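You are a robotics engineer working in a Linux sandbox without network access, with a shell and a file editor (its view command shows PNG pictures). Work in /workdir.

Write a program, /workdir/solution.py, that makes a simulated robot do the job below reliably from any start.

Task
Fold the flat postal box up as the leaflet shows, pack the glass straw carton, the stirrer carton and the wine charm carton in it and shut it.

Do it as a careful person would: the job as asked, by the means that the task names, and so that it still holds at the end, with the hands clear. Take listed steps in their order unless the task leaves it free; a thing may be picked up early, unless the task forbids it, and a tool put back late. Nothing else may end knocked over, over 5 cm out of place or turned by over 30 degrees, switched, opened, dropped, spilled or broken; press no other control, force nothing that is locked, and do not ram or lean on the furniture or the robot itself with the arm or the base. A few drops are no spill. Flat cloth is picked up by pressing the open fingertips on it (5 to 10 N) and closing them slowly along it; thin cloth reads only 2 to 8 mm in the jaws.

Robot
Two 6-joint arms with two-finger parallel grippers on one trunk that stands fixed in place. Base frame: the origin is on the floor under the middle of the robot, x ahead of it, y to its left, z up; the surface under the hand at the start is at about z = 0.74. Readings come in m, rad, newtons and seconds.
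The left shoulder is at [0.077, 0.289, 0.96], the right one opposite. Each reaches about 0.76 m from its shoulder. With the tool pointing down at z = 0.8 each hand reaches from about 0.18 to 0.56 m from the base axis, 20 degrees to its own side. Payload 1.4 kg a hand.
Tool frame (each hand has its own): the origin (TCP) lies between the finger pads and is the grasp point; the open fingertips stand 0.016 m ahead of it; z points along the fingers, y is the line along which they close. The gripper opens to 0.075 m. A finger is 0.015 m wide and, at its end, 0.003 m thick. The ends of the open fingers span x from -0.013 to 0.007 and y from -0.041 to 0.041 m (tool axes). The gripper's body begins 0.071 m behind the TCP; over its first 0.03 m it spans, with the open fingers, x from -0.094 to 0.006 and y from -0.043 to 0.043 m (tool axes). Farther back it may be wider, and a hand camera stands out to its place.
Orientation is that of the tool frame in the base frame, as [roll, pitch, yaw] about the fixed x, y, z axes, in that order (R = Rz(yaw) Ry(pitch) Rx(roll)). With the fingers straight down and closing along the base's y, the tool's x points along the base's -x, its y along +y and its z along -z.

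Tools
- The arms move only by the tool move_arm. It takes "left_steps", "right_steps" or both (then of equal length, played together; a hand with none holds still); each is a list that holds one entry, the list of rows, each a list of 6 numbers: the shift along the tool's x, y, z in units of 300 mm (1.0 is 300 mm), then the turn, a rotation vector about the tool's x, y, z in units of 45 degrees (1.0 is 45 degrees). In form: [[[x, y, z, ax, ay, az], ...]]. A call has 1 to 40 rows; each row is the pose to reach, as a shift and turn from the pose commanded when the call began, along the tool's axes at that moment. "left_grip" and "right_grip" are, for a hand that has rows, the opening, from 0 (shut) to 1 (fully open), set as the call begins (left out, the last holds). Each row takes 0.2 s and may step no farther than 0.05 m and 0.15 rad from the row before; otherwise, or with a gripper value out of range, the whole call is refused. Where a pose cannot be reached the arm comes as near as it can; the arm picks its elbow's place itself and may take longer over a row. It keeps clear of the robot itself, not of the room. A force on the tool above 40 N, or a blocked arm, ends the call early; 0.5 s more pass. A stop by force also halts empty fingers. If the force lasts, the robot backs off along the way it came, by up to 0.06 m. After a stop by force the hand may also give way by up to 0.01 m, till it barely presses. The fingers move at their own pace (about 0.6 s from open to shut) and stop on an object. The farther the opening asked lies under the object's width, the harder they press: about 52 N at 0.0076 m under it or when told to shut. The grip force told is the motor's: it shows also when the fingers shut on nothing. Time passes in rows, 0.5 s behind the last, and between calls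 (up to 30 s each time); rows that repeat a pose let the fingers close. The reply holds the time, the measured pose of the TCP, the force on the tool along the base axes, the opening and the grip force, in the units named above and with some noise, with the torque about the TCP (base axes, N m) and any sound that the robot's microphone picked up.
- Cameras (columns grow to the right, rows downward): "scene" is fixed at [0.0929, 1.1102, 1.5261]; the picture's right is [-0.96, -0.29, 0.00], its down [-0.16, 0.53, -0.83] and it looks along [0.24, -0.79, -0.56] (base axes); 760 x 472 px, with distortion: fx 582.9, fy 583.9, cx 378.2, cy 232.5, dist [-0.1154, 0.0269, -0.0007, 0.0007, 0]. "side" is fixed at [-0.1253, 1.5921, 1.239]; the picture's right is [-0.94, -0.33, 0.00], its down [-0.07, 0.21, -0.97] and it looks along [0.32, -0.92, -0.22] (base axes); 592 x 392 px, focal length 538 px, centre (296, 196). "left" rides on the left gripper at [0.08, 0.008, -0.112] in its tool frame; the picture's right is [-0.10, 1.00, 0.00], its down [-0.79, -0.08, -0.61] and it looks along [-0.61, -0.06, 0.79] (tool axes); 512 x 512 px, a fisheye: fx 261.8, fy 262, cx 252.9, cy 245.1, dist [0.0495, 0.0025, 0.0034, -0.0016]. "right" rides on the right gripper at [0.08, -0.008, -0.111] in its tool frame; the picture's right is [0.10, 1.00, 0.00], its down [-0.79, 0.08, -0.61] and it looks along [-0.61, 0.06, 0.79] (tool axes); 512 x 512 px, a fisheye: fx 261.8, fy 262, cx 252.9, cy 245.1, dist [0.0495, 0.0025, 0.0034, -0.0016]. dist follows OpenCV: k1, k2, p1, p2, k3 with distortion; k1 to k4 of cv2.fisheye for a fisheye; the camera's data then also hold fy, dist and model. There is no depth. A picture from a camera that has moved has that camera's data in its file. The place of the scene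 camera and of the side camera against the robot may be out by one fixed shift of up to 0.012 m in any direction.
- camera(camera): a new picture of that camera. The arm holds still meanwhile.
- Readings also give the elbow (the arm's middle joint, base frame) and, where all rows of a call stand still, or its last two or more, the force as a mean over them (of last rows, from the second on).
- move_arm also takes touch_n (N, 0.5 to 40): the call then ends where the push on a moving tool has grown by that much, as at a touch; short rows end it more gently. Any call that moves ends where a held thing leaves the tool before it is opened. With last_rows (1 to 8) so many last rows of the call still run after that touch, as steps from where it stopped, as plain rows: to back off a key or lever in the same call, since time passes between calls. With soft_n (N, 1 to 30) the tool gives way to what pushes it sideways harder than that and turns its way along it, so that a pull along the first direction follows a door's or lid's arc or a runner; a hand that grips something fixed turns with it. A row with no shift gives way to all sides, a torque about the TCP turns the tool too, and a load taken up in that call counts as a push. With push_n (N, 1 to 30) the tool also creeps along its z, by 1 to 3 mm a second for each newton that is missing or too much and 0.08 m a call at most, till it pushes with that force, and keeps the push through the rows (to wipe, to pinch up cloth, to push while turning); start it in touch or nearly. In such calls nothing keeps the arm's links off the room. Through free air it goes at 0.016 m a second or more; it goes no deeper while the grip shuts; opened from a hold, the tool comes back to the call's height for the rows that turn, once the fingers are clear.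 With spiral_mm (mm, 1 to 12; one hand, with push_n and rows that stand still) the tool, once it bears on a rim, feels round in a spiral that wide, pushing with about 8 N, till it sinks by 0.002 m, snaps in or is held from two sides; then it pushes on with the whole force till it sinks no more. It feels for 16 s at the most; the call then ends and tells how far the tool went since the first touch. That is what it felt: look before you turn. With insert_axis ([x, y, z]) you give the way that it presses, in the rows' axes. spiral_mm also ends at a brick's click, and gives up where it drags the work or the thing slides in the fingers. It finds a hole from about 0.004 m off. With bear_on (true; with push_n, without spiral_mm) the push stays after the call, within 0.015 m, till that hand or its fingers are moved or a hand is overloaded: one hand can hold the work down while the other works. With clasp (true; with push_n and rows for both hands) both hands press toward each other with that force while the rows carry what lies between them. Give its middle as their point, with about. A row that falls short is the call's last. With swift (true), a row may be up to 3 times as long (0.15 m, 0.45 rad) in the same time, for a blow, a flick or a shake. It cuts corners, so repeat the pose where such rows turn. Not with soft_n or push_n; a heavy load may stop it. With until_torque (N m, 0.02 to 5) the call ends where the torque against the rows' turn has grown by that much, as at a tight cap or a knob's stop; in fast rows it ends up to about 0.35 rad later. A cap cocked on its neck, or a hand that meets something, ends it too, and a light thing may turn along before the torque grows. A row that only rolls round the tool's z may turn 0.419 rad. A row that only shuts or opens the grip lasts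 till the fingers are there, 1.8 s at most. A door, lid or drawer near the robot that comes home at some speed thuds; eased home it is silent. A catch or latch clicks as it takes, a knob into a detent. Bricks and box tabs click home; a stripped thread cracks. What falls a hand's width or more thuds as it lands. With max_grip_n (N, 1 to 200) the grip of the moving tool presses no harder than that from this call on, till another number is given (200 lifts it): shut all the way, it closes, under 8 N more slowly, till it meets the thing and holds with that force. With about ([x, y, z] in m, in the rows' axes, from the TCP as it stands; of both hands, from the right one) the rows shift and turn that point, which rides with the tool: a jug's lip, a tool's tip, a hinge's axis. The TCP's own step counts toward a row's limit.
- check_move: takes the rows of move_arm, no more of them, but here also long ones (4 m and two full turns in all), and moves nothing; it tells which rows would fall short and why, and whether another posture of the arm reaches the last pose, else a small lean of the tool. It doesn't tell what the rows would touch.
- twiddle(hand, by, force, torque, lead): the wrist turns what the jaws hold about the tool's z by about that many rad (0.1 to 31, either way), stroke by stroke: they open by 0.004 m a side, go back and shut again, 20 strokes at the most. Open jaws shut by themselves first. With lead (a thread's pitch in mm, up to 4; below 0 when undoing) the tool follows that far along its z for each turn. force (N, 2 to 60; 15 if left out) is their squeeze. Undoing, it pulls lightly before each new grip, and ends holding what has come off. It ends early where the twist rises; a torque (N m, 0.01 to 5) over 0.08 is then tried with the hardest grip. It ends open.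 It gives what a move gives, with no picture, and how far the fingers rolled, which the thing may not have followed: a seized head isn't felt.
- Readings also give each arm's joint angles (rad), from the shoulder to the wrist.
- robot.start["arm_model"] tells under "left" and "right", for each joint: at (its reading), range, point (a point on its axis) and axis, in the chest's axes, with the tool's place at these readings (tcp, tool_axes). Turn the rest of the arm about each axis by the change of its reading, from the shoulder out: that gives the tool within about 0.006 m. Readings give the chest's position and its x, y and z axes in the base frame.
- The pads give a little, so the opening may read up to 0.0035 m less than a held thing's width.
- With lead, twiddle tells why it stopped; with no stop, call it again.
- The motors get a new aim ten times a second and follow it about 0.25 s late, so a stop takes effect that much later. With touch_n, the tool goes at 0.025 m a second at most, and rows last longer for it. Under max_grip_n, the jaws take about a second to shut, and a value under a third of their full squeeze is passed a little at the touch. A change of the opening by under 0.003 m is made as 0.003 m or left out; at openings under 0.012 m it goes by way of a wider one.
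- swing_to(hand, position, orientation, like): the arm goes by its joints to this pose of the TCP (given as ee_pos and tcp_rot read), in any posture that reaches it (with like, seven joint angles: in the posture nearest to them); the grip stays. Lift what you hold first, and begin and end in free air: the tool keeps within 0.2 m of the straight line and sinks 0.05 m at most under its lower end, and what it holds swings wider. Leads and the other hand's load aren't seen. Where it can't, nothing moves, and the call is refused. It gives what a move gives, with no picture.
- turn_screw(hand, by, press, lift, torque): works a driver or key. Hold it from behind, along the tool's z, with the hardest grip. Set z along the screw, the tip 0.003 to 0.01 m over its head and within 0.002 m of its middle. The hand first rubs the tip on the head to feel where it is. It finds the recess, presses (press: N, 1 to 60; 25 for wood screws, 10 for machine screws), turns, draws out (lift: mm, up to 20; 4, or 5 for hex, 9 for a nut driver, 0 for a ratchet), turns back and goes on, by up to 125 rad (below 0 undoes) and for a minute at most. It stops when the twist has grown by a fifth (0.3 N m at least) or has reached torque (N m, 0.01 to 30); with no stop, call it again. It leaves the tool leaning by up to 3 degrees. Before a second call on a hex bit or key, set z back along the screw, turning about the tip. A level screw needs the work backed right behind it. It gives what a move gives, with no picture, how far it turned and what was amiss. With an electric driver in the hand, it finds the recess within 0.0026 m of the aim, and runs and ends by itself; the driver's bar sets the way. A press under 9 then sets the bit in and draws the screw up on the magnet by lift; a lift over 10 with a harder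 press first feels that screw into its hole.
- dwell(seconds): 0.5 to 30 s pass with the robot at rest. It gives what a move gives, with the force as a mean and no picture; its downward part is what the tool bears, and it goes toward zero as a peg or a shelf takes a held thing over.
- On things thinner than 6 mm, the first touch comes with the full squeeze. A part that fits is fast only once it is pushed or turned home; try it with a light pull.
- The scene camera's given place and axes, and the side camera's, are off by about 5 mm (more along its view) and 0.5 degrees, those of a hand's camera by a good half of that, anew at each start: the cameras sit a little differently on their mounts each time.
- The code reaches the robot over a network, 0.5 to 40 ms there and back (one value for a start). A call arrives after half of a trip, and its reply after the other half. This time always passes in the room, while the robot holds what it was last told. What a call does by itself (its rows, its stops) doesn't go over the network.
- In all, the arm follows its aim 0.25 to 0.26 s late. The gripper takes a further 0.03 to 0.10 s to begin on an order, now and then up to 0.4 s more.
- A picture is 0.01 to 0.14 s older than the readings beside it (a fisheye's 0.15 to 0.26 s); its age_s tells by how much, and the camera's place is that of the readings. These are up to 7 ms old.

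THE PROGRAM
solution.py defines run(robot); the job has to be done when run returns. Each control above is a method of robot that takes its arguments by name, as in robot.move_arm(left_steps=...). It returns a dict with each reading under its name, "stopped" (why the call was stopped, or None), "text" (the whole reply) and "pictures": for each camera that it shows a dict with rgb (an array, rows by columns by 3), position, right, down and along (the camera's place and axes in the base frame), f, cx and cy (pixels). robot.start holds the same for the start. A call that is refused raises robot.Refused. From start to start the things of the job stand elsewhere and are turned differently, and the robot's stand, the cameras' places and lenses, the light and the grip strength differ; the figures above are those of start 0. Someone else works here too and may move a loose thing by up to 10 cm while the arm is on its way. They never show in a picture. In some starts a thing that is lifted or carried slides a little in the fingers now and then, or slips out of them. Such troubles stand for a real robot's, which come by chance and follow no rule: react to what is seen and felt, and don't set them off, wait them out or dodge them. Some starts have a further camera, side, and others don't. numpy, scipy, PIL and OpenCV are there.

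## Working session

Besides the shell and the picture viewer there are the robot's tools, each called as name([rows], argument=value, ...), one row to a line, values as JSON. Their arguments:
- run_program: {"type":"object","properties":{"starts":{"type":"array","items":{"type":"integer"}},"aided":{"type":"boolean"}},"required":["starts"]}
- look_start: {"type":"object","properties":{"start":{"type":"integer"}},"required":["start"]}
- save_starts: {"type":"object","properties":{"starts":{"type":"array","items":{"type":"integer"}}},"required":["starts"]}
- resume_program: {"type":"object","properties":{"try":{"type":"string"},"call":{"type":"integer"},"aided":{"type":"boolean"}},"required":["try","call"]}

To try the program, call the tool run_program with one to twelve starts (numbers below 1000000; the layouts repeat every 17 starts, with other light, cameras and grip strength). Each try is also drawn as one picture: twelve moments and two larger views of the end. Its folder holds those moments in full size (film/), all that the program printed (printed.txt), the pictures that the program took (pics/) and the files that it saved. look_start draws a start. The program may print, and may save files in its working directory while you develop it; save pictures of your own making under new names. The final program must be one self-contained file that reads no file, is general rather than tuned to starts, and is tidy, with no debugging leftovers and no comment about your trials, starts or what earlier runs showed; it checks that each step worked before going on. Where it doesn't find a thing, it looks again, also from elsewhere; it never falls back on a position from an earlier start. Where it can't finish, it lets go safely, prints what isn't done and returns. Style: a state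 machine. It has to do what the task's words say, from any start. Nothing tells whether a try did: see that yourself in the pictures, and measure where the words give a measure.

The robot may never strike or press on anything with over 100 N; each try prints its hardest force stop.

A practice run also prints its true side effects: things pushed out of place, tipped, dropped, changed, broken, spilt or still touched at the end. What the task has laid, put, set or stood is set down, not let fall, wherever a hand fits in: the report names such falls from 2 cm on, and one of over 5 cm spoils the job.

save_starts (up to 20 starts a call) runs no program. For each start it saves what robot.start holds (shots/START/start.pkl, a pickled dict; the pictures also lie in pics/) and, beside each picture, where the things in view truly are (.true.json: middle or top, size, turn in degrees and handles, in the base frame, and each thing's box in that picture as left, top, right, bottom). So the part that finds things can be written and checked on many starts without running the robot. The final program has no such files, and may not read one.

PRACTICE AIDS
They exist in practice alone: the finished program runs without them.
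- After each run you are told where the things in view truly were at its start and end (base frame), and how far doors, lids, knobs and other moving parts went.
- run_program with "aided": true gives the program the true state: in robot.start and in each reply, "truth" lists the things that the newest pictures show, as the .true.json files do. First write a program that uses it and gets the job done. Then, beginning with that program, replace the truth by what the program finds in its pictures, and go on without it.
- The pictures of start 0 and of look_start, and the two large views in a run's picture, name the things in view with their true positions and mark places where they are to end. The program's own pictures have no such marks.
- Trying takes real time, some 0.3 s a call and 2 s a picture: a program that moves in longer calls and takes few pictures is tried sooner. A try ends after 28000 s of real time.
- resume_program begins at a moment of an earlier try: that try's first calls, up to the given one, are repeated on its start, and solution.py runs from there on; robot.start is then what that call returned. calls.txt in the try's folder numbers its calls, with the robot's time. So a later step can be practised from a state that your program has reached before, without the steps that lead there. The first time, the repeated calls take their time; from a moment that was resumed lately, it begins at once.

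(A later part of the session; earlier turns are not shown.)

```bash
cd /workdir/dev; cat hw2.py plan.py
```

```text
import pickle,re
LOG=open('log.txt','w') if 'NOLOG' not in globals() else None
def log(*a): print(*a,file=LOG,flush=True)
np.set_printoptions(precision=4,suppress=True,linewidth=200)
TIP=np.array([0,0,0.015]); TABLE=0.74; UP=np.array([0,0,1.])
def meas(r,h): return pose(r[h+'_ee_pos'],from_rpy(r[h+'_tcp_rot']))
class Way:
    """the tool's point `at` stands at p with the axes R and pushes with F"""
    def __init__(s,p,R,F=(0,0,0),at=TIP,M=(0,0,0)):
        s.p,s.R,s.F,s.at,s.M=np.array(p,float),R,np.array(F,float),np.array(at,float),np.array(M,float)
    @property
    def T(s): return pose(s.p-s.R@s.at,s.R)
    def within(s,B): return Way(app(B,s.p),B[:3,:3]@s.R,B[:3,:3]@s.F,s.at,B[:3,:3]@s.M)
    def shifted(s,d,F=(0,0,0)): return Way(s.p+d,s.R,F,s.at)
def between(a,b,step,ang):
    pa=app(a.T,b.at); Ma=a.M+np.cross(a.p-pa,a.F); w=logrot(b.R@a.R.T)
    ramp=1. if np.linalg.norm(a.F)<1.5 and np.linalg.norm(b.F)<4.5 else 2.5
    n=int(np.ceil(max(1,np.linalg.norm(b.p-pa)/step,np.linalg.norm(b.T[:3,3]-a.T[:3,3])/0.03,np.linalg.norm(w)/ang,np.linalg.norm(b.F-a.F)/ramp)-1e-6))
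    return [Way(pa+(b.p-pa)*t,rotvec(w*t)@a.R,a.F+(b.F-a.F)*t,b.at,Ma+(b.M-Ma)*t) for t in np.arange(1,n+1)/n]
class Halt(Exception): pass
class Bot:
    def __init__(s,robot,cal):
        s.calls=0; s.ang={}; s.robot=robot; s.r=robot.start; s.rec=[]; s.x={h:np.array(cal[h]) for h in SIDE}; s.truth=s.r.get('truth')
        s.cmd={h:meas(s.r,h) for h in SIDE}; s.sense={h:np.zeros(6) for h in SIDE}; s.tau={h:np.zeros(6) for h in SIDE}
        s.q={h:s.read(h) for h in SIDE}; s.way={h:Way(app(s.T(h),TIP),s.T(h)[:3,:3]) for h in SIDE}; s.grip={h:1. for h in SIDE}
    def read(s,h): return ik(h,meas(s.r,h))[0]
    def T(s,h): return real_pose(h,s.x[h],bent(h,s.read(h),s.sense[h],s.tau[h]))
    def at(s,h): return app(s.T(h),s.way[h].at)
    def push(s,h):
        q=s.read(h); tau=STIFF*(ik(h,s.cmd[h])[0]-q-DRAG*s.sense[h]); J=jac(h,q); T=meas(s.r,h)
        Jp=J[:3]+np.cross(J[3:].T,T[:3,:3]@s.way[h].at).T; w=1/(STIFF*DRAG)
        return np.linalg.lstsq(Jp.T*w[:,None],tau*w,rcond=None)[0]
    def note(s,r,tag=''):
        s.r=r; s.truth=r.get('truth') or s.truth
        s.calls+=1; s.rec.append(dict(tag=tag,call=s.calls,tau=dict(s.tau),way={h:vars(w) for h,w in s.way.items()},grip=dict(s.grip),ang=dict(s.ang),cmd=dict(s.cmd),q=dict(s.q),sense=dict(s.sense),r={k:v for k,v in r.items() if k!='pictures'}))
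    def save(s): pickle.dump(s.rec,open('rec.pkl','wb'))
    def command(s,h,w):
        q=joints_for(h,s.x[h],w.T); tau=jac(h,q).T@np.r_[w.F,np.cross(w.R@w.at,w.F)+w.M]
        q=q-FLEX*(weight_torque(h,q)-tau)
        s.sense[h]=np.clip(s.sense[h]+(q-s.q[h])/0.002,-1,1); s.q[h]=q; s.tau[h]=tau; s.way[h]=w
        return links(h,q+(DRAG+PLAY)*s.sense[h]+tau/STIFF)[4]
    def swing(s,h,w):
        T=s.command(h,w); s.cmd[h]=T
        s.note(s.robot.swing_to(hand=h,position=list(T[:3,3]),orientation=list(rpy(T[:3,:3]))),'swing')
    def move(s,paths,grips={},step=0.025,ang=0.1,tag='',carry=False,**kw):
        cmds={}
        for h,ws in paths.items():
            ws=[s.way[h]]+(ws if isinstance(ws,list) else [ws]); cmds[h]=[]; last=s.cmd[h]
            for w in [w for a,b in zip(ws,ws[1:]) for w in between(a,b,step,ang)]:
                T=s.command(h,w); D=inv(last)@T; v=logrot(D[:3,:3]); n=int(max(np.linalg.norm(D[:3,3])/0.048,np.linalg.norm(v)/0.145))+1
                cmds[h]+=[last@pose(D[:3,3]*t,rotvec(v*t)) for t in np.arange(1,n+1)/n]; last=T
        n=max(map(len,cmds.values())); cmds={h:c+[c[-1]]*(n-len(c)) for h,c in cmds.items()}; grips=dict(grips)
        while n:
            a={}; held=dict(s.cmd)
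            for h,c in cmds.items():
                I=inv(s.cmd[h]); s.cmd[h]=c[:40][-1]
                a[h+'_steps']=[[np.r_[D[:3,3]/0.3,logrot(D[:3,:3])/(np.pi/4)].tolist() for D in (I@T for T in c[:40])]]
                if h in grips: a[h+'_grip']=s.grip[h]=grips.pop(h)
            r=s.robot.move_arm(**a,**kw); s.note(r,tag); done=40
            why=r['stopped'] or [f'{k}: {r[k]}' for k in r if 'reach' in k]
            if why and not r['stopped']:
                log('(',str(why)[-110:],')')
                if all(float(d)<0.02 and float(t)<0.12 for d,t in re.findall(r'short by ([\d.]+) m and ([\d.]+) rad',str(why))): why=None
            if 'left the tool' in str(why) and not carry:
                done=min(int(re.search(r'row (\d+)',why)[1]),n)-1; log('(slip stop)'); rest={}
                for h in SIDE:
                    c=cmds[h][done:] if h in cmds else [held[h]]*(n-done); s.cmd[h]=meas(r,h); D=inv(s.cmd[h])@c[0]
                    rest[h]=[s.cmd[h]@pose(D[:3,3]*t,rotvec(logrot(D[:3,:3])*t)) for t in (0.25,0.5,0.75)]+c
                cmds=rest; n+=3-done; continue
            if why:
                for h in SIDE:
                    if 'now the measured' in str(why): s.resync(h)
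                raise Halt(f'{tag} {why}')
            cmds={h:c[40:] for h,c in cmds.items()}; n=max(n-40,0)
    def resync(s,h):
        s.cmd[h]=meas(s.r,h); s.tau[h]=np.zeros(6); T=s.T(h); s.way[h]=Way(app(T,TIP),T[:3,:3]); s.q[h]=s.read(h)
    def let_go(s,h,opening=1.,**kw):
        r=s.robot.move_arm(**{h+'_steps':[[[0.]*6]*3],h+'_grip':opening},**kw); s.note(r,'open'); s.grip[h]=opening
    def wait(s,t): s.note(s.robot.dwell(seconds=t),'dwell')
    def pic(s,c,name=None):
        r=s.robot.camera(camera=c); s.calls+=1; p=r['pictures'][c]; s.truth=r.get('truth')
        if name: pickle.dump(dict(p=p,truth=s.truth,r={k:v for k,v in s.r.items() if k!='pictures'},cmd=s.cmd,sense=s.sense,tau=s.tau,x=s.x),open(name+'.pkl','wb'))
        return p
SHORT={'front wall':'F','wall top':'T','inner wall':'I','left side':'L','right side':'R','left front ear':'lf','right front ear':'rf','left back ear':'lb','right back ear':'rb','back wall':'B','lid':'D','left lid wing':'lw','right lid wing':'rw','lid flap':'P'}
def true_angles(truth): return {SHORT[t['name'][16:]]:t['now'] for t in truth or [] if 'now' in t and t['name'][16:] in SHORT}
def angles(truth):
    d=true_angles(truth); return ' '.join(f'{k}={d[k]:.0f}' for k in globals().get('SHOW',SHORT.values()) if k in d and abs(d[k])>0.6)
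def true_box(truth):
    T={t['name']:t for t in truth}; b=T['flat postal box']; P=[(0,0)];Q=[b['centre'][:2]]
    for n,p in {'left side':(0,0.1015),'right side':(0,-0.1015),'front wall':(-0.0766,0),'back wall':(0.0766,0)}.items():
        if 'flat postal box '+n in T: P.append(p);Q.append(T['flat postal box '+n]['pivot'][:2])
    P=np.array(P)@[1,1j];Q=np.array(Q)@[1,1j]; a=np.radians(b['yaw']+90)
    if len(P)>3: a=np.angle(((Q-Q.mean())*np.conj(P-P.mean())).sum())
    c=Q.mean()-np.exp(1j*a)*P.mean()
    return pose([c.real,c.imag,TABLE],rz(np.degrees(a)))
def report(b,B,tag,hs=('left',)):
    r=b.r; o=f'{tag} t={r["time"]:.0f}'; ii=lambda v:' '.join(f'{x:.0f}' for x in v)
    for h in hs:
        o+=f' | {h[0]} ({ii(app(inv(B),b.at(h))*1e3)}) e({ii((b.at(h)-b.way[h].p)@B[:3,:3]*1e3)}) F({ii(b.push(h)@B[:3,:3])}) g{r[h+"_opening"]*1e3:.0f}'
    bx=[t for t in b.truth or [] if t['name']=='flat postal box']
    if bx: o+=f' | box {ii(app(inv(B),bx[0]["centre"])*1e3)} {(bx[0]["yaw"]+90-np.degrees(np.arctan2(B[1,0],B[0,0]))+180)%360-180:.0f} {bx[0].get("tilt")}'
    o+=' '+angles(b.truth)
    for k in r:
        if 'sound' in k or 'hear' in k: o+=f' {k}:{r[k]}'
    log(o)
def run(robot):
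    p=np.array(robot.start['left_ee_pos']); st=globals().get('START') or min({'0':0.3169,'13':0.2718,'9':0.2532}.items(),key=lambda kv:abs(kv[1]-p[0]))[0]
    b=Bot(robot,{h:CAL[st,h] for h in SIDE})
    if 'RESUME' in globals():
        import glob
        R=pickle.load(open(glob.glob(f'/workdir/runs/{RESUME[0]:03d}_*/rec.pkl')[0],'rb')); k=[k for k in R if k['call']<=RESUME[1]][-1]; b.calls=RESUME[1]
        b.cmd,b.q,b.sense,b.tau,b.grip,b.ang=(k[n] for n in ('cmd','q','sense','tau','grip','ang')); b.way={h:Way(**w) for h,w in k['way'].items()}; b.truth=b.truth or k['r']['truth']
    try: experiment(b)
    except Halt as e: log("HALT",e)
    except Exception:
        import traceback; log(traceback.format_exc()[-700:])
    finally: b.save(); log('calls',b.calls)
# ---- choosing how the hands stand for a fold
OTHER={'left':'right','right':'left'}
_z=np.r_[np.linspace(0.0145,-0.005,20),np.linspace(-0.007,-0.055,21)]
SHUT_FINGERS=np.array([(x,s*np.interp(-z,[-0.015,0,0.02,0.04,0.057],[0.003,0.0048,0.010,0.017,0.024]),z) for z in _z
                       for x in (0.0065,np.interp(-z,[-0.015,0.04],[-0.005,-0.05])) for s in (1,-1)])
TIP=np.array([0,0,0.015])
def hinge(name,ang):
    """point on the crease, and the panel's outward direction, inward normal and crease axis"""
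    _,pt,ax,_=PANELS[name]; T=panel_poses(ang)[name]; a=np.array([*ax,0.])
    return app(T,[*pt,CARD/2]),T[:3,:3]@np.cross(UP,a),T[:3,2],T[:3,:3]@a
def against(name,ang,spot,R,force=0.):
    """the shut fingers touch the outer face of a panel, their tip behind `spot` of the blank"""
    T=panel_poses(ang)[name]; X=(SHUT_FINGERS-TIP)@R.T; Y=X@T[:3,:3]+[*spot,0]; outline=np.array(PANELS[name][3])
    on=((Y[:,:2]>=outline.min(0))&(Y[:,:2]<=outline.max(0))).all(1)
    tip=app(T,[*spot,-Y[on,2].max()]); tip[2]=max(tip[2],-X[:,2].min())
    return Way(tip,R,T[:3,2]*force)
def at_edge(name,ang,spot,R,depth,push,force):
    """the shut fingers touch a panel's free edge from outside, their lowest point `depth` below it"""
    T=panel_poses(ang)[name]; _,d,n,_=hinge(name,ang); out=hinge(name,{})[1]
    e=app(T,[*spot,0.0003]); X=(SHUT_FINGERS-TIP)@R.T; low=X[:,2].min(); depth=min(depth,e[2])
    level=np.abs(X[:,2]-low-depth)<0.002; k=np.argmin(X[level]@out); c=X[level][k]
    return Way(e+UP*(c[2]-low-depth),R,n*force-d*push,TIP+R.T@c)
def grab(R,inward):
    """how well the fingertips meet the edge of card that lies flat: 1 is best, below 0 they ride over it"""
    X=(SHUT_FINGERS-TIP)@R.T; z=X[:,2]-X[:,2].min(); far=X@inward; lead=far[z<0.0035].max()
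    first=z[(far>lead-0.0003)&(z<0.0035)].min(); hang=far[z<0.02].max()-lead
    return 1-first/0.0012-max(hang-0.002,0)/0.004
def bite(R,inward):
    """how far the fingertips get under an edge that stands a centimetre above the table"""
    X=(SHUT_FINGERS-TIP)@R.T; z=X[:,2]-X[:,2].min(); far=X@inward
    return far[z<0.004].max()-far[(z>0.009)&(z<0.02)].max()
def leans(azimuth,turns=(0,-25,25,-50,50),tilts=(32,42)):
    return [(lean(azimuth+t,k,r),-abs(t)/250) for t,k,r in product(turns,tilts,range(-135,181,45))]
def sweep_leans(azimuth):
    inward=rz(azimuth)[:,0]
    return [(R,m+min(bite(R,inward),0.003)*120) for R,m in leans(azimuth,(0,-30,30,-60,60),(8,20,32,42)) if bite(R,inward)>-0.002]
def edge_leans(azimuth):
    """ways to hold the shut fingers against an edge that is pushed toward `azimuth`"""
    inward=rz(azimuth)[:,0]; out=[]
    for side,tilt,roll in product((0,-15,15,-28,28,-40,40),(0,4,8),range(-165,181,15)):
        R=rz(azimuth)@ry(-tilt)@rx(side)@rz(roll)@DOWN; g=grab(R,inward)
        if g>0.3: out.append((R,0.6*g-abs(side)/150))
    return out
def stances(world,options,touch,enough=10):
    """the best few of the options (merit, hand, steps) that leave room"""
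    out=[]
    for merit,h,steps,*key in sorted(options,key=lambda o:-o[0]):
        if sum(c.room>0.012 and c.hand==h for c in out)>=enough*2: continue
        c=Stance(world,h,steps(),merit,touch); c.key=key and key[0]
        if c.room>0.003: out.append(c)
    return out
class Stance:
    """one way for a hand to do a step: its path, the room that it leaves and how good it is otherwise"""
    def __init__(s,world,h,steps,merit=0.,touch=()):
        s.hand,s.merit,s.ways,s.balls,s.room=h,merit,[],[],1.
        for way,opening,ang in steps:
            w=way.within(world.B); q,m=ik(h,w.T); s.ways.append(w); s.room=min(s.room,m*0.1)
            if s.room<0: return
            P=balls(h,q,opening); s.balls.append(P); g=gaps(P,world.panels(ang)+world.things)
            g[:FINGERS]=gaps(P[:FINGERS],world.panels(ang,touch)+world.things)+0.008
            s.room=min(s.room,g.min(),gaps(P,SLAB).min()-0.015,(P[:,2]-RADII)[FINGERS:].min()-TABLE)
    def score(s,room=1.): return min(s.room,room,0.02)*50+s.merit-(5 if min(s.room,room)<0.003 else 0)
def strength(h,w,direction=-UP):
    """the push that the soft joints give before the command runs too far ahead of the hand"""
    J=jac(h,ik(h,w.T)[0])[:3]
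    return 0.1/np.linalg.norm(J@(J.T@direction/STIFF))
def holders(world,h,spots,states,force):
    out=[]; yaw=heading(world.B); shoulder=np.array([0.06,0.3*SIDE[h]])
    for (u,v),merit in spots:
        x,y=app(world.B,[u,v,0])[:2]-shoulder; radial=np.degrees(np.arctan2(y,x))-yaw
        for turn,tilt,roll in [(0,0,r) for r in (0,-60,60)]+[(t,k,r) for t in (-90,-45,0,45,90) for k in (18,35) for r in (0,-t or 90)]:
            way=Way([u,v,0.001],lean(radial+turn,tilt,roll))
            c=Stance(world,h,[(way,0,a) for a in states],merit-tilt/200-abs(roll+turn)/600,touch=world.lying())
            if c.room>0:
                w=c.ways[0]; f=min(force,strength(h,w)); c.merit+=2*(f/force-1); c.force=f; q=ik(h,w.T)[0]
                c.balls=[c.balls[0],balls(h,q+jac(h,q)[:3].T@(-UP*f)/STIFF,0)]; out.append(c)
    return out
def best(cands): return max(cands,key=Stance.score)
def best_pair(workers,holders_of,line=None):
    top,pick=-99,None; cache={}
    ranked=sorted(workers,key=Stance.score,reverse=True)
    for w in [c for h in SIDE for c in [c for c in ranked if c.hand==h][:12]]:
        h=OTHER[w.hand]
        if h not in cache: cache[h]=sorted(holders_of(h),key=Stance.score,reverse=True)
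        for c in cache[h]:
            if w.score()+c.score()<=top: break
            off=0 if line is None else abs((w.ways[3].p-c.ways[0].p)@line)
            if w.score()+c.score()-off*60<=top: continue
            room=min(apart(P,Q) for P in w.balls for Q in c.balls)-0.02; sc=w.score()+c.score(room)-off*60
            if sc>top: top,pick,c.spare=sc,(w,c),room
    return pick,top
def heading(B): return np.degrees(np.arctan2(B[1,0],B[0,0]))
class World:
    def __init__(s,B,ang={},things=()): s.B,s.ang,s.things,s.cache=B,dict(ang),list(things),{}
    def panels(s,ang={},skip=()):
        ang={**s.ang,**ang}; key=(s.B.tobytes(),tuple(ang.items()),tuple(skip))
        if key not in s.cache:
            if len(s.cache)>500: s.cache.clear()
            s.cache[key]=panel_blocks(s.B,ang,skip)
        return s.cache[key]
    def lying(s): return [n for n,T in panel_poses(s.ang).items() if T[2,2]>0.997]

FAMILY={'L':('L','lf','lb'),'R':('R','rf','rb'),'I':('F','T','I')}
LIFT=(0,3,6,9,12,16,20,25,30,36)
def side_spots(name):
    s=1 if name=='L' else -1
    return [((u,s*v),3*v-abs(u)*1.5) for u in (-0.11,-0.05,0,0.05,0.11) for v in (-0.04,-0.01,0.02)]
def pad_leans(inward):
    """ways to set one pad of the open jaws against an edge that lies flat: axes, the pad's lowest point, merit"""
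    az=np.degrees(np.arctan2(inward[1],inward[0])); out=[]
    for side,turn,roll in product((0,-10,10,-20,20,-30,30),(0,-12,12),(90,-90)):
        R=rz(az+turn)@ry(-4)@rx(side)@rz(roll)@DOWN; y=-np.sign(R[:,1]@inward)*0.0375
        x=0.001 if side==0 else min((-0.005,0.007),key=lambda x:R[2,0]*x)
        out.append((R,np.array([x,y,0.015]),-abs(side)/40-abs(turn)/40))
    return out
def edge_lifts(world,name,push=10.):
    """raise a panel that lies flat by the friction of a pad that pushes on its edge"""
    out=hinge(name,{})[1]
    if name=='I':
        spots=[(-0.188,v) for v in (0,-0.02,0.02)]; stages=[({'F':a,'T':min(a*0.7,11),'I':min(a*0.62,10)},min(a*0.2,2.)) for a in range(0,31,3)]
        holds=[((u,v),-abs(v)*3-u) for u in (-0.04,0,0.04) for v in (-0.02,0,0.02)]
    else:
        spots=[(u,0.1548*out[1]) for u in (0,-0.05,0.05)]; stages=[({name:a},min(a*0.3,3.8)) for a in (0,3,6,9,12,16,20,25,31,38)]
        holds=[((u,v*out[1]),3*v) for u in (-0.05,0,0.05) for v in (-0.02,0,0.03)]
    def steps(spot,R,at):
        way=lambda ang,F:Way(app(panel_poses(ang)[name],[*spot,0]),R,F,at); first=way({},(0,0,0))
        yield first.shifted(out*0.014+UP*0.04),0.075,{}
        yield first.shifted(out*0.014+UP*0.002),0.075,{}
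        yield first.shifted(out*0.013-UP*0.001,-UP*3),0.075,{}
        yield first.shifted(-UP*0.001,-UP*3-out*2),0.075,{}
        yield first.shifted(-UP*0.001,-UP*3-out*push),0.075,{}
        for ang,force in stages:
            _,d,n,_=hinge(name,ang); yield way(ang,n*force-d*push),0.075,ang
    options=[(m-0.1*(k>0),h,partial(steps,p,R,at)) for R,at,m in pad_leans(-out) for h in SIDE for k,p in enumerate(spots)]
    return best_pair(stances(world,options,FAMILY[name]+('floor',)),lambda h:holders(world,h,holds,[{}],19),world.B[:3,:3]@hinge(name,{})[3])
def fold_steps(name,spot,R,rest,stages):
    """get behind the free edge of a panel that rests at the angles `rest`, and push it through the stages"""
    out=hinge(name,{})[1]; total=lambda ang:sum(ang.values())
    def way(ang,push,force):
        if total(ang)<70: return at_edge(name,ang,spot,R,0.012,push,force)
        return against(name,ang,np.array(spot)-out[:2]*0.012,R,force)
    first=way(rest,0,0); back=(out if total(rest)<70 else -hinge(name,rest)[2])*0.015
    yield first.shifted(back+UP*0.05),0,{}
    yield first.shifted(back),0,{}
    yield way(rest,np.interp(total(rest),[20,55],[6,0]),0),0,{}
    for ang,force in stages:
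        if total(ang)>total(rest)+6: yield way(ang,np.interp(total(ang),[20,55],[6,0]),force*min((total(ang)-total(rest))/18,1)),0,ang
def side_sweeps(world,name):
    s=1 if name=='L' else -1; rest={name:world.ang.get(name,0)}
    stages=[({name:a},3.8) for a in (20,30,42,55,68,82,96,110,124,136)]+[({name:143},11),({name:149},20)]
    options=[(m-abs(u)*3,h,partial(fold_steps,name,(u,s*0.1548),R,rest,stages)) for R,m in sweep_leans(-90*s) for h in SIDE for u in (-0.05,0,0.05)]
    return best_pair(stances(world,options,FAMILY[name]),lambda h:holders(world,h,side_spots(name),[{},{name:148}],16))
def ear_turns(world,name):
    """pinch an ear from above and turn it in about its crease"""
    side=PANELS[name][0]; s=1 if side=='L' else -1; f=-1 if name[1]=='f' else 1; rest=world.ang.get(name,0)
    def steps(reach,slant,flip,start,top):
        way=lambda lean,a:pinch(name,{side:lean,name:a},(f*(0.0732+reach),s*0.141),s*f*(90+slant),flip)
        first,last=way(world.ang[side],start),way(90.5,top*0.6); first.R=way(90.5,start).R
        yield first.shifted(-first.R[:,2]*0.038),0.045,{}
        yield first,0.045,{}
        for a in np.linspace(start,top,8): yield way(90.5,a),0.003,{side:90,name:a}
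        yield last,0.026,{side:90,name:top*0.6}
        yield last.shifted(-last.R[:,2]*0.038),0.026,{side:90,name:top*0.6}
    options=[(-abs(slant)/100-abs(reach-0.038)*10+(top-135)/40-lag/100,h,partial(steps,reach,slant,flip,rest+lag,top))
             for h in SIDE for top in (135,120,95,70) if top>rest+60 or top==135 for lag in (0,18) for reach in (0.038,0.046) for slant in (0,-15,15,-30,30) for flip in (1,-1)]
    spots=[((u,v),-abs(v)-abs(u)) for u in (-0.165,-0.105,-0.05,0,0.05,0.105,0.17) for v in (-0.065,0,0.065)]
    return best_pair(stances(world,options,(name,)),lambda h:holders(world,h,spots,[{},{name:130}],8))
ROLL=[(12,4,3),(22,8,7),(32,10,9),(44,10,9),(56,9,8),(68,8,7),(80,8,7),(90,12,10)]
# the inner fingertip's place from the front crease, the tool's tilt, the opening, the hinges T and I, the push down and the push on the front wall
DIE=[(0.024,0.091,22,0.066,28,12,0),(0.036,0.080,22,0.066,47,12,0),(0.043,0.068,22,0.066,66,12,0),(0.046,0.056,22,0.060,80,14,0),
     (0.0455,0.046,17,0.051,86,22,3),(0.0435,0.035,11,0.047,88,36,7),(0.041,0.023,5,0.043,90,46,9),(0.0385,0.012,0,0.04,90,52,9)]
def front_rolls(world):
    """sweep the front wall up with shut fingers, then roll the inner wall over it between the opened jaws"""
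    rest={k:world.ang.get(k,0) for k in 'FTI'}; crease=np.array([-0.0766,0,CARD/2])
    def steps(v,roll,side):
        axes=lambda tilt:ry(-tilt)@rx(side)@rz(roll)@DOWN
        yield from fold_steps('I',(-0.188,v),axes(26),rest,[(dict(zip('FTI',a)),3.2) for a in ROLL])
        for u,z,tilt,opening,top,inner,back in DIE:
            R=axes(tilt); ang={'F':90,'T':top,'I':inner}; p=crease+[u,v,z]
            at=TIP+[0,np.sign(R[0,1])*opening/2,0]; outer=p-R@(at-TIP)*2; back=np.array([back,0.,0])
            yield Way(p,R,hinge('I',ang)[2]*6.5+back,at,np.cross(outer-p,back)),opening,ang
    options=[(-abs(v)*6-abs(side)/100,h,partial(steps,v,roll,side)) for h in SIDE for v in (0,-0.025,0.025) for roll in (90,-90) for side in (0,-15,15,-30,30)]
    spots=[((u,v),-abs(v)*3-u*3) for u in (0.03,0.055) for v in (-0.05,-0.025,0,0.025,0.05)]
    return best_pair(stances(world,options,('F','T','I','lf','rf','floor')),lambda h:holders(world,h,spots,[{},{'F':90,'T':45,'I':45}],15))
def pinch(name,ang,spot,slant,flip):
    """the jaws hold a panel by its faces; the fingers point at its crease, turned by `slant` in its plane"""
    _,d,n,_=hinge(name,ang); z=rotvec(n*np.radians(slant))@-d
    return Way(app(panel_poses(ang)[name],[*spot,CARD/2]),frame(z,np.cross(n*flip,z)),at=np.zeros(3))
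def blend(B0,B1,t):
    turn=(heading(B1)-heading(B0)+180)%360-180
    return pose(B0[:3,3]+(B1[:3,3]-B0[:3,3])*t,rz(heading(B0)+turn*t))
def slides(world,goal,walls):
    """take the box by a wall and slide it to the goal"""
    out=[]
    for name,h,u,slant,flip in product(walls,SIDE,(0,-0.03,0.03),(0,-25,25),(1,-1)):
        w=wall_grip(name,u,slant,flip) if name=='F' else pinch(name,world.ang,(u,0.138 if name=='L' else -0.138),slant,flip)
        back=-w.R[:,2]*0.05; touch=('F','T','I','lf','rf') if name=='F' else (name,)
        a=Stance(world,h,[(w.shifted(back),0.035,{}),(w,0.035,{})],-abs(u)*3-abs(slant)/100,touch)
        for t in np.linspace(0,1,9)[1:]:
            if a.room<0: break
            c=Stance(World(blend(world.B,goal,t),world.ang,world.things),h,[(w,0.003,{})]+[(w.shifted(back),0.035,{})]*int(t==1),0,touch)
            a.room=min(a.room,c.room); a.ways+=c.ways
        out.append(a)
    return best(out)
def top_presses(world,h,others):
    """a fingertip on the top of the front wall, clear of the hand that holds the wall shut"""
    out=[]
    for v,az,tilt,roll in product((-0.075,-0.05,0.05,0.075),range(0,360,45),(0,20,35),(0,90,180,270)):
        R=rz(az)@ry(-tilt)@rz(roll-az)@DOWN
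        if tilt==0 and az: continue
        c=Stance(world,h,[(Way([-0.0725,v,0.058],R),0,{'F':90,'T':90,'I':90})],-tilt/100-abs(v)*3-0.3*(roll%180>0),('F','T','I','lf','rf'))
        if c.room>0: c.room=min(c.room,min(apart(c.balls[0],Q) for Q in others)-0.02); out.append(c)
    return best(out)
SHUT={'F':90,'T':85,'I':95,'L':89,'R':89,'lf':90,'rf':90,'lb':80,'rb':80}
def wall_grip(wall,along,slant,flip):
    """the jaws on a wall of the box"""
    if wall=='F': return pinch('F',SHUT,(-0.112,along),slant,flip).shifted(np.array([0.0033,0,0]))
    return pinch(wall,SHUT,(along,0.138 if wall=='L' else -0.138),slant,flip)
def wall_holders(world,h,states,walls='FLR'):
    out=[]
    for wall,along,slant,flip in product(walls,(0,-0.04,0.04),(0,-20,20,-40,40),(1,-1)):
        w=wall_grip(wall,along,slant,flip)
        c=Stance(world,h,[(w.shifted(-w.R[:,2]*0.05),0.04,{}),(w,0.04,{})]+[(w,0.008,a) for a in states],-abs(slant)/150-abs(along)*3-0.2*(wall!='F'),('F','T','I','lf','rf') if wall=='F' else (wall,))
        if c.room>0: c.balls=c.balls[-1:]; c.force=0; out.append(c)
    return out
def tipped(B,angle):
    p=np.array([0.0766,0,CARD/2]); R=ry(angle)
    return B@pose(p-R@p,R)
def tips(world):
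    """take the box by its front wall and tip it over on its back wall"""
    out=[]
    for h,v,slant,flip in product(SIDE,(0,-0.04,0.04),(0,-20,20,-40,40),(1,-1)):
        w=wall_grip('F',v,slant,flip); touch=('F','T','I','lf','rf')
        a=Stance(world,h,[(w.shifted(-w.R[:,2]*0.05),0.04,{}),(w,0.04,{})],-abs(v)*3-abs(slant)/150,touch); a.top=0
        for angle in range(15,91,15):
            c=Stance(World(tipped(world.B,angle),{**world.ang,'B':angle},world.things),h,[(w,0.008,{})],0,touch)
            if min(a.room,c.room)<0.008: break
            a.ways+=c.ways; a.top=angle; a.merit+=0.4
        out.append(a)
    return best(out)
def wing_turns(world,name):
    """pinch a wing of the lid by its front end and turn it in about its crease"""
    s=1 if name=='lw' else -1; rest=world.ang.get(name,0)
    def steps(lid,slant,flip,start,top):
        way=lambda b,a:pinch(name,{'B':b,'D':0,name:a},(0.254,s*0.128),-s*(90-slant),flip)
        first=pinch(name,{**world.ang,name:start},(0.254,s*0.128),-s*(90-slant),flip); last=way(lid,top*0.6); done={'B':lid,'D':0,name:top*0.6}
        yield first.shifted(-first.R[:,2]*0.04),0.045,{}
        yield first,0.045,{}
        for a in np.linspace(start,top,8): yield way(lid,a),0.003,{'B':lid,'D':0,'P':-25,name:a}
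        yield last,0.026,done
        yield last.shifted(-last.R[:,2]*0.04),0.026,done
    options=[(-abs(slant-20)/100+(top-152)/40-lag/100,h,partial(steps,lid,slant,flip,rest+lag,top))
             for h in SIDE for lid in (35,50,65,85) for top in (152,120,90) if top>rest+70 or top==152 for lag in (0,18) for slant in (0,15,30) for flip in (1,-1)]
    return best_pair(stances(world,options,(name,'P','D')),lambda h:wall_holders(world,h,[{'B':88}]))
def flap_turns(world):
    """pinch the flap and turn it in about its crease while the lid leans back"""
    rest=world.ang.get('P',0)
    def steps(v,slant,flip,lid,top):
        way=lambda ang:pinch('P',ang,(0.311,v),slant,flip); first=way(world.ang); b=world.ang['B']
        yield first.shifted(-first.R[:,2]*0.04),0.04,{}
        yield first,0.04,{}
        for t in np.linspace(0,1,8):
            ang={'B':b+(lid-b)*t,'D':0,'P':rest+(top-rest)*t}; yield way(ang),0.003,ang
    options=[(-abs(slant)/100+(top-150)/40+lid/200,h,partial(steps,v,slant,flip,lid,top))
             for h in SIDE for lid in (5,20,40,55) for top in (150,135,120) for v in (0,) for slant in (0,-25,25,-50,50) for flip in (1,-1)]
    return best_pair(stances(world,options,('P',)),lambda h:wall_holders(world,h,[{'B':60}]))
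```

```bash
cd /workdir/dev; cat ops.py e1.py
```

```text
PARK={h:Way([0.33,0.08+0.3*s,0.97],DOWN) for h,s in SIDE.items()}
class Job:
    def __init__(s,b): s.b=b; s.world=World(np.eye(4)); s.seen={}; s.rng=np.random.default_rng(0); s.world.ang=b.ang
    def look(s):
        T={t['name']:t for t in s.b.truth}; s.seen.update(T); w=s.world
        if 'flat postal box' in T: w.B=true_box(s.b.truth)
        w.ang.update(true_angles(s.b.truth)); w.things=[]
        for n,t in s.seen.items():
            if 'carton' in n and 'size' in t or 'tray' in n:
                h=np.array(t['size'])/2; w.things.append(block(pose(t['centre'],rz(t['yaw'])),-h,h))
    def arm_balls(s,h):
        b=s.b; return [balls(h,ik(h,T)[0],b.r[h+'_opening']) for T in (b.way[h].T,b.cmd[h])]
    def route(s,h,goal,opening):
        others=s.arm_balls(OTHER[h]); blocks=s.world.panels()+s.world.things; start=s.b.way[h]
        def room(q):
            P=balls(h,q,opening)
            return min(gaps(P,blocks).min(),gaps(P,SLAB).min()-0.01,(P[:,2]-RADII).min()-TABLE,min(apart(P,Q) for Q in others)-0.015),P[0]
        q0,q1=ik(h,start.T)[0],ik(h,goal.T)[0]; ends=[room(q0),room(q1)]
        def path(via):
            qs=[q0]+via+[q1]; out=[]
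            for a,c in zip(qs,qs[1:]):
                n=int(np.abs((c-a)*[1.5,1.5,1.3,1,1,0.6]).max()/0.07)+1; out+=[a+(c-a)*t for t in np.arange(1,n+1)/n]
            for q in out[len(out)//2::3]+out:
                r,p=room(q)
                if r<min(0.022,*(e+0.2*np.linalg.norm(p-k) for e,k in ends))-0.003: return None
            return [Way(app(T,goal.at),T[:3,:3],at=goal.at) for T in (links(h,q)[4] for q in out)]
        def raised(w,d):
            q,m=ik(h,w.shifted(np.array(d)).T); return np.clip(q,LIM[:,0]+0.08,LIM[:,1]-0.08)
        park=ik(h,PARK[h].T)[0]
        tries=[[]]+[v for z in (0.05,0.11,0.18) for a,c in [(raised(start,UP*z),raised(goal,UP*z))] for v in ([a],[c],[a,c],[a,park,c])]
        for k in range(150):
            jog=lambda:s.rng.normal([0,0.04*SIDE[h],0.1],0.06)
            via=tries[k] if k<len(tries) else [raised(start,jog())]+[park]*(k%2)+[raised(goal,jog())]
            ways=path(via)
            if ways: return ways
        raise Halt(f'no free way for the {h} arm {ends}')
    def travel(s,h,goal,grip=None,**kw):
        b=s.b; opening=max(b.r[h+'_opening'],0.075*(grip or 0)) if grip!=0 else 0
        if grip==0 and b.grip[h]!=0: b.let_go(h,0.)
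        b.move({h:s.route(h,goal,opening)},{} if grip is None else {h:grip},step=0.04,ang=0.14,**kw)
    def park(s,h): s.travel(h,PARK[h])
    def press(s,h,w,force,grip=0):
        s.travel(h,w.shifted(UP*0.06),grip); s.b.move({h:[w.shifted(UP*0.012),w.shifted(UP*0.005),w.shifted(UP*0.001),w.shifted(0,-UP*3),w.shifted(0,-UP*force)]})
    def lift(s,h,z=0.06):
        w=s.b.way[h]; s.b.move({h:[w.shifted(0),w.shifted(0),w.shifted(UP*z)]})
    def begin(s,pair,tag,grip=0):
        (c,k),top=pair; b=s.b; h=c.hand; B=s.world.B
        log(tag,h,f'score {top:.1f} rooms {c.room*1e3:.0f} {k.room*1e3:.0f} {k.spare*1e3:.0f} F {k.force:.0f} z',c.ways[0].R[:,2]@B[:3,:3],'hold',app(inv(B),k.ways[0].p))
        s.park(h)
        if k.force: s.press(k.hand,k.ways[0],k.force)
        else: s.take(k)
        s.travel(h,c.ways[0],grip)
        return c,k
    def raise_edge(s,name):
        b=s.b; c,k=s.begin(edge_lifts(s.world,name),'lift '+name,1); h=c.hand; B=s.world.B; out=B[:3,:3]@hinge(name,{})[1]; edge=c.ways[5]
        A=lambda:"/".join(f"{true_angles(b.truth).get(n,0):.1f}" for n in FAMILY[name][:3 if name=='I' else 1])
        b.move({k.hand:k.ways[0].shifted(0,-UP*k.force+out*3)})
        for attempt in range(4):
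            b.move({h:c.ways[1:4]+[edge.shifted(0,-UP*3-out*6)]},step=0.005); z0=b.at(h)[2]; o=f'{(z0-TABLE)*1e3:.1f}:'
            for up in np.arange(-1.5,5,0.7):
                b.move({h:edge.shifted(0,UP*up-out*6)}); rise=b.at(h)[2]-z0; o+=f' {rise*1e3:.1f}={A()}'
                if rise>(0.006 if name=='I' else 0.0018): break
            b.move({h:[edge.shifted(0,UP*(up-0.7)),edge.shifted(out*0.01)]},step=0.005); o+=' | '+A()
            b.move({h:[c.ways[3].shifted(out*0.01,-UP*3)]+c.ways[3:5]},step=0.005); o+=' | '+A()
            for w in c.ways[6::2]+c.ways[-1:]:
                b.move({h:w},step=0.003); e=b.at(h)-w.p; o+=f' {A()}({e@out*1e3:.0f},{e[2]*1e3:.0f})'
                if e@out<-0.014: break
            w=b.way[h]; b.move({h:[w.shifted(0),w.shifted(out*0.02),w.shifted(out*0.025+UP*0.02)]}); log(o)
            if e@out>-0.014: break
        b.move({h:b.way[h].shifted(UP*0.03)}); s.lift(k.hand); s.look(); log('->',angles(b.truth),'call',b.calls)
    def sweep(s,name):
        b=s.b; c,k=s.begin(side_sweeps(s.world,name),name); h=c.hand; B=s.world.B; o=''
        b.move({h:c.ways[1:3]},step=0.008); b.move({h:c.ways[3:-1]},step=0.008); last=c.ways[-1]; crease,_,_,axis=hinge(name,{})
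        def angle(p): d=app(inv(B),p)-crease; return np.degrees(np.arctan2(d[2],d@hinge(name,{})[1]))%360
        t0=b.r['time']; force=0.9
        while b.r['time']<t0+11:
            b.move({h:Way(last.p,last.R,last.F*force)}); short=angle(last.p)+3-angle(b.at(h)); o+=f' {short:.0f}/{force:.1f}/{true_angles(b.truth).get(name,0):.0f}'
            force=np.clip(force+0.04*short,0.3,1.25)
        log(o)
        b.move({h:[x.shifted(0) for x in c.ways[-2:-6:-1]]+[c.ways[-5].shifted(UP*0.06)]}); s.lift(k.hand); s.look(); log('->',angles(b.truth),'call',b.calls)
    def arrange(s,plan,poses,walls='LR',least=0.):
        for p in [None]+poses:
            B=s.world.B if p is None else pose([*p[:2],TABLE],rz(p[2]))
            if plan(World(B,s.world.ang,s.world.things))[1]>least and (p is None or slides(s.world,B,walls).room>0.005): break
        else: raise Halt('no pose')
        if p: s.slide(B,walls)
    def slide(s,goal,walls):
        b=s.b; c=slides(s.world,goal,walls); h=c.hand; log('slide',h,f'{c.score():.1f} {c.room*1e3:.0f}')
        s.park(OTHER[h]); s.travel(h,c.ways[0],0.45); b.move({h:c.ways[1]},step=0.012); b.let_go(h,0.)
        b.move({h:[w.shifted(UP*0.003) for w in c.ways[2:-1]]+[c.ways[-2]]},step=0.015,ang=0.08); b.let_go(h,0.45); b.move({h:c.ways[-1]}); s.look()
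        report(b,goal,'slid',(h,)); log('call',b.calls)
    def turn_ear(s,name):
        b=s.b; c,k=s.begin(ear_turns(s.world,name),name,0.6); h=c.hand; B=s.world.B; o=''
        b.move({h:c.ways[1]},step=0.012); b.let_go(h,0.)
        for w in c.ways[2:10]:
            b.move({h:w}); A=true_angles(b.truth); o+=f' {A.get(name,0):.0f}/{A.get(PANELS[name][0],0):.0f}'
        log(o); b.wait(8); report(b,B,'held',SIDE)
        b.move({h:c.ways[10]}); b.let_go(h,0.35); b.move({h:c.ways[11]},step=0.015); s.lift(k.hand); s.look(); log('->',angles(b.truth),'call',b.calls)
    def follow(s,h,ways,grips=None,free=None,loud=None,step=0.008):
        """go through the ways, making up for the give of the arm, except along `free`"""
        b=s.b; ahead=np.zeros(3)
        for i,w in enumerate(ways):
            for k in range(2):
                b.move({h:Way(w.p+ahead,w.R,w.F,w.at,w.M)},{h:grips[i]} if grips and k==0 else {},step=step); e=b.at(h)-w.p
                if loud is not None: report(b,loud,f' {ahead@loud[:3,:3]*1e3}',(h,))
                if free and free[i] is not None: e-=free[i]*(e@free[i]); ahead-=free[i]*(ahead@free[i])*0.5
                if np.linalg.norm(e)<0.003: break
                ahead=np.clip(ahead-0.7*e,-0.025,0.025)
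                if np.linalg.norm(e)<0.006: break
    def roll_front(s):
        b=s.b; c,k=s.begin(front_rolls(s.world),'front'); h=c.hand; B=s.world.B; n=len(DIE)
        for w in c.ways[1:-n]: b.move({h:w},step=0.008); report(b,B,' ',(h,))
        log('call',b.calls)
        s.follow(h,c.ways[-n:],[d[3]/0.075 for d in DIE],[B[:3,0] if d[6] else None for d in DIE],B,0.005)
        log('call',b.calls)
        return c,k
    def take(s,c):
        s.travel(c.hand,c.ways[0],0.55); s.b.move({c.hand:c.ways[1]},step=0.012); s.b.let_go(c.hand,0.)
    def leave(s,c):
        s.b.let_go(c.hand,0.55); s.b.move({c.hand:c.ways[0]})
    def tip(s):
        b=s.b; c=tips(s.world); h=c.hand; B=s.world.B; log('tip',h,c.top,c.room); s.park(OTHER[h]); s.take(c)
        for w in c.ways[2:]: b.move({h:w.shifted(0,-UP*3)},step=0.015); report(b,B,' ',(h,))
        b.wait(6); b.move({h:c.ways[-2:0:-1]},step=0.015); s.leave(c); s.look(); report(b,B,'->',(h,)); log('call',b.calls)
    def turn_wing(s,name):
        b=s.b; c,k=s.begin(wing_turns(s.world,name),name,0.6); h=c.hand; B=s.world.B; o=''
        b.move({h:c.ways[1]},step=0.012); b.let_go(h,0.)
        for w in c.ways[2:10]:
            b.move({h:w}); A=true_angles(b.truth); o+=' '+'/'.join(f'{A.get(n,0):.0f}' for n in (name,'B','D','P'))
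        log(o); b.wait(8); report(b,B,'held',SIDE)
        b.move({h:c.ways[10]}); b.let_go(h,0.35); b.move({h:c.ways[11]},step=0.015); s.leave(k); s.look(); log('->',angles(b.truth),'call',b.calls)
    def turn_flap(s):
        b=s.b; c,k=s.begin(flap_turns(s.world),'P',0.55); h=c.hand; B=s.world.B; o=''
        b.move({h:c.ways[1]},step=0.012); b.let_go(h,0.)
        for w in c.ways[2:10]:
            b.move({h:w}); A=true_angles(b.truth); o+=' '+'/'.join(f'{A.get(n,0):.0f}' for n in ('B','D','P'))
        log(o); b.wait(8); report(b,B,'held',SIDE); log('call',b.calls); return c,k
START='0'; RESUME=(41,271); SHOW=('lb','rb','B','D','lw','rw','P')
def experiment(b):
    j=Job(b); j.look(); w=j.world; w.ang['rf']=90
    j.tip()
    j.slide(pose([0.38,0.13,TABLE],rz(85)),'FLR')
    for k in range(3):
        if w.ang.get('lw',0)<85: j.turn_wing('lw')
    j.slide(pose([0.42,0.15,TABLE],rz(135)),'FLR')
    for k in range(3):
        if w.ang.get('rw',0)<85: j.turn_wing('rw')
    j.turn_flap(); b.pic('scene','a')
```

```bash
cd /workdir/dev; cat show.py t3.py off.py; ls ../runs/042*/ ../runs/042*/film; cat ../runs/042*/log.txt; python3 t3.py 42 271 295 T I B D F; ls ../start0/pics; ls /workdir/v | head -30
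```

```text
import sys,glob,pickle,cv2,numpy as np
# show.py run name[:x0,y0,x1,y1] ... -> v/a.png
run=sorted(glob.glob('/workdir/runs/*'))[-1] if sys.argv[1]=='-' else glob.glob(f'/workdir/runs/{int(sys.argv[1]):03d}_*')[0]
H=int(sys.argv[2]); cols=int(sys.argv[3]); ims=[]
for a in sys.argv[4:]:
    n,_,c=a.partition(':')
    if n.startswith('film'):
        im=cv2.imread(sorted(glob.glob(f'{run}/film/*'))[int(n[4:])])
    else: d=pickle.load(open(f'{run}/{n}.pkl','rb')); im=(d['p'] if 'p' in d else d if 'rgb' in d else list(d['pictures'].values())[0])['rgb'][...,::-1]
    if c: x0,y0,x1,y1=map(int,c.split(',')); im=im[y0:y1,x0:x1]
    im=cv2.resize(np.ascontiguousarray(im),(int(im.shape[1]*H/im.shape[0]),H),interpolation=cv2.INTER_CUBIC)
    cv2.putText(im,n,(4,16),0,0.55,(0,255,255),2); ims.append(im)
rows=[np.hstack(ims[i:i+cols]) for i in range(0,len(ims),cols)]; W=max(r.shape[1] for r in rows)
cv2.imwrite('/workdir/v/a.png',np.vstack([np.pad(r,((0,0),(0,W-r.shape[1]),(0,0))) for r in rows]))
from off import *
import sys
R=pickle.load(open(glob.glob(f'/workdir/runs/{int(sys.argv[1]):03d}_*/rec.pkl')[0],'rb'))
a,b=int(sys.argv[2]),int(sys.argv[3])
for k in R:
    if a<=k['call']<=b:
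        A=true_angles(k['r'].get('truth')); print(k['call'],k['tag'],f"{k['r']['time']:.1f}",' '.join(f'{n}={A.get(n,np.nan):.1f}' for n in sys.argv[4:]))
from util import *
NOLOG=1
for f in ('arm','calfix','space','hw2','plan','view'): exec(open(f'/workdir/dev/{f}.py').read())
_old=Stance.__init__
ALL=[]
def _new(s,world,h,steps,merit=0.,touch=()):
    steps=list(steps); _old(s,world,h,steps,merit,touch); s.args=(world,h,steps,touch); ALL.append(s)
Stance.__init__=_new
def why(s):
    world,h,steps,touch=s.args; o=[]
    for i,(way,opening,ang) in enumerate(steps):
        w=way.within(world.B); q,m=ik(h,w.T); mm=np.minimum(q-LIM[:,0],LIM[:,1]-q)
        o.append((m*0.1,f'ik{i}:J{mm.argmin()+1 if mm.min()<=m+1e-9 else "reach"}')); P=balls(h,q,opening)
        for n,bl in zip(PANELS,world.panels(ang)):
            g=gaps(P,[bl]); g[:FINGERS]+=0.008 if n not in touch else 1; o.append((g.min(),f'{n}{i}:b{g.argmin()}'))
        o+=[(gaps(P,SLAB).min()-0.015,f'slab{i}'),(gaps(P,world.things).min(),f'thing{i}'),((P[:,2]-RADII)[FINGERS:].min()-TABLE,f'table{i}')]
    v,n=min(o); return v,n
def workers(): 
    W=[(why(c),c.hand[0],round(c.merit,2)) for c in ALL if len(c.args[2])>3]; ALL.clear()
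    return ' '.join(f'{h}{w[0]*1e3:.0f}/{w[1]}' for hh in 'lr' for w,h,m in sorted([x for x in W if x[1]==hh],reverse=True)[:4])

def things_of(T):
    out=[]
    for n,t in T.items():
        if 'carton' in n and 'size' in t or 'tray' in n:
            h=np.array(t['size'])/2; out.append(block(pose(t['centre'],rz(t['yaw'])),-h,h))
    return out

import glob
def world_at(run,call=10**6):
    R=pickle.load(open(glob.glob(f'/workdir/runs/{run:03d}_*/rec.pkl')[0],'rb')); seen={}; w=World(np.eye(4))
    for k in R:
        if k['call']>call: break
        t=k['r'].get('truth') or []; seen.update({x['name']:x for x in t}); w.ang.update(k['ang']); w.ang.update(true_angles(t))
        if any(x['name']=='flat postal box' for x in t): w.B=true_box(t)
    w.things=things_of(seen); return w
../runs/042_start0/:
calls.txt
film
film.png
log.txt
printed.txt
rec.pkl
solution.py

../runs/042_start0/film:
00_492s.png
01_492s.png
02_519s.png
03_519s.png
04_519s.png
05_519s.png
06_547s.png
07_547s.png
08_547s.png
09_547s.png
10_574s.png
11_574s.png
tip left 75 0.026302885141492253
  t=546 | l (-52 3 64) e(7 3 -11) F(1 4 6) g9 | box 14 1 20 0 12 lb=79 rb=76 B=8 D=3
  t=547 | l (-29 1 99) e(7 1 -8) F(1 4 6) g9 | box 25 0 41 1 24 lb=79 rb=77 B=15 D=9
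  t=548 | l (1 -2 132) e(5 -2 -1) F(1 2 3) g9 | box 39 -3 65 2 37 lb=79 rb=77 B=18 D=19
  t=549 | l (38 -2 163) e(5 -2 13) F(-2 -5 -3) g10 | box 58 -3 89 2 52 lb=80 rb=79 B=21 D=31
  t=551 | l (80 -2 183) e(8 -2 27) F(-4 -11 -10) g10 | box 80 -4 108 2 67 lb=81 rb=80 B=25 D=42
-> t=563 | l (-73 17 79) e(0 -0 -5) F(0 2 4) g42 | box -0 2 1 0 0 lb=81 rb=81 B=26 D=14
call 284
slide left 1.0 27
slid t=574 | l (-71 2 79) e(2 2 -8) F(0 -0 3) g34 | box -17 1 24 0 17 lb=80 rb=80 B=24 D=14
call 291
Traceback (most recent call last):
  File "solution.py", line 270, in run
    try: experiment(b)
         ~~~~~~~~~~^^^
  File "solution.py", line 684, in experiment
    if w.ang.get('lw',0)<85: j.turn_wing('lw')
                             ~~~~~~~~~~~^^^^^^
  File "solution.py", line 666, in turn_wing
    b=s.b; c,k=s.begin(wing_turns(s.world,name),name,0.6); h=c.hand; B=s.world.B; o=''
               ~~~~~~~^^^^^^^^^^^^^^^^^^^^^^^^^^^^^^^^^^^
  File "solution.py", line 587, in begin
    (c,k),top=pair; b=s.b; h=c.hand; B=s.world.B
    ^^^^^
TypeError: cannot unpack non-iterable NoneType object

calls 291
272  538.0 T=80.7 I=nan B=-0.0 D=0.0 F=nan
273  541.8 T=80.7 I=98.4 B=-0.0 D=0.0 F=89.5
274  543.4 T=80.7 I=98.4 B=-0.0 D=0.0 F=89.5
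275 open 544.7 T=80.7 I=99.7 B=-0.5 D=-0.0 F=89.6
276  545.8 T=80.8 I=99.7 B=8.4 D=3.1 F=90.4
277  546.9 T=80.8 I=99.7 B=15.4 D=8.8 F=90.4
278  548.0 T=80.8 I=99.7 B=18.3 D=19.1 F=90.5
279  549.4 T=80.4 I=100.0 B=21.0 D=31.0 F=90.5
280  550.6 T=79.4 I=101.0 B=25.2 D=42.4 F=90.5
281 dwell 557.1 T=73.4 I=106.9 B=65.9 D=15.4 F=90.4
282  560.6 T=71.9 I=108.3 B=26.3 D=14.1 F=89.9
283 open 562.0 T=69.5 I=109.0 B=25.7 D=14.2 F=89.8
284  562.9 T=69.5 I=109.0 B=25.7 D=14.2 F=89.8
285  564.1 T=69.5 I=109.0 B=25.7 D=14.2 F=89.8
286  566.7 T=69.5 I=109.0 B=25.7 D=14.2 F=89.8
287  568.2 T=69.5 I=109.0 B=25.7 D=14.2 F=89.8
288 open 569.6 T=68.7 I=111.4 B=24.5 D=14.0 F=90.0
289  571.9 T=68.7 I=111.4 B=24.5 D=14.0 F=90.0
290 open 573.2 T=59.7 I=93.3 B=23.9 D=13.6 F=87.8
291  574.1 T=56.0 I=86.7 B=23.9 D=13.7 F=86.6
000_left.json
000_left.png
000_right.json
000_right.png
000_scene.json
000_scene.png
000_side.json
000_side.png
a.png
all0.png
all1.png
b.png
box.png
leaf.png
left.png
ortho.png
```

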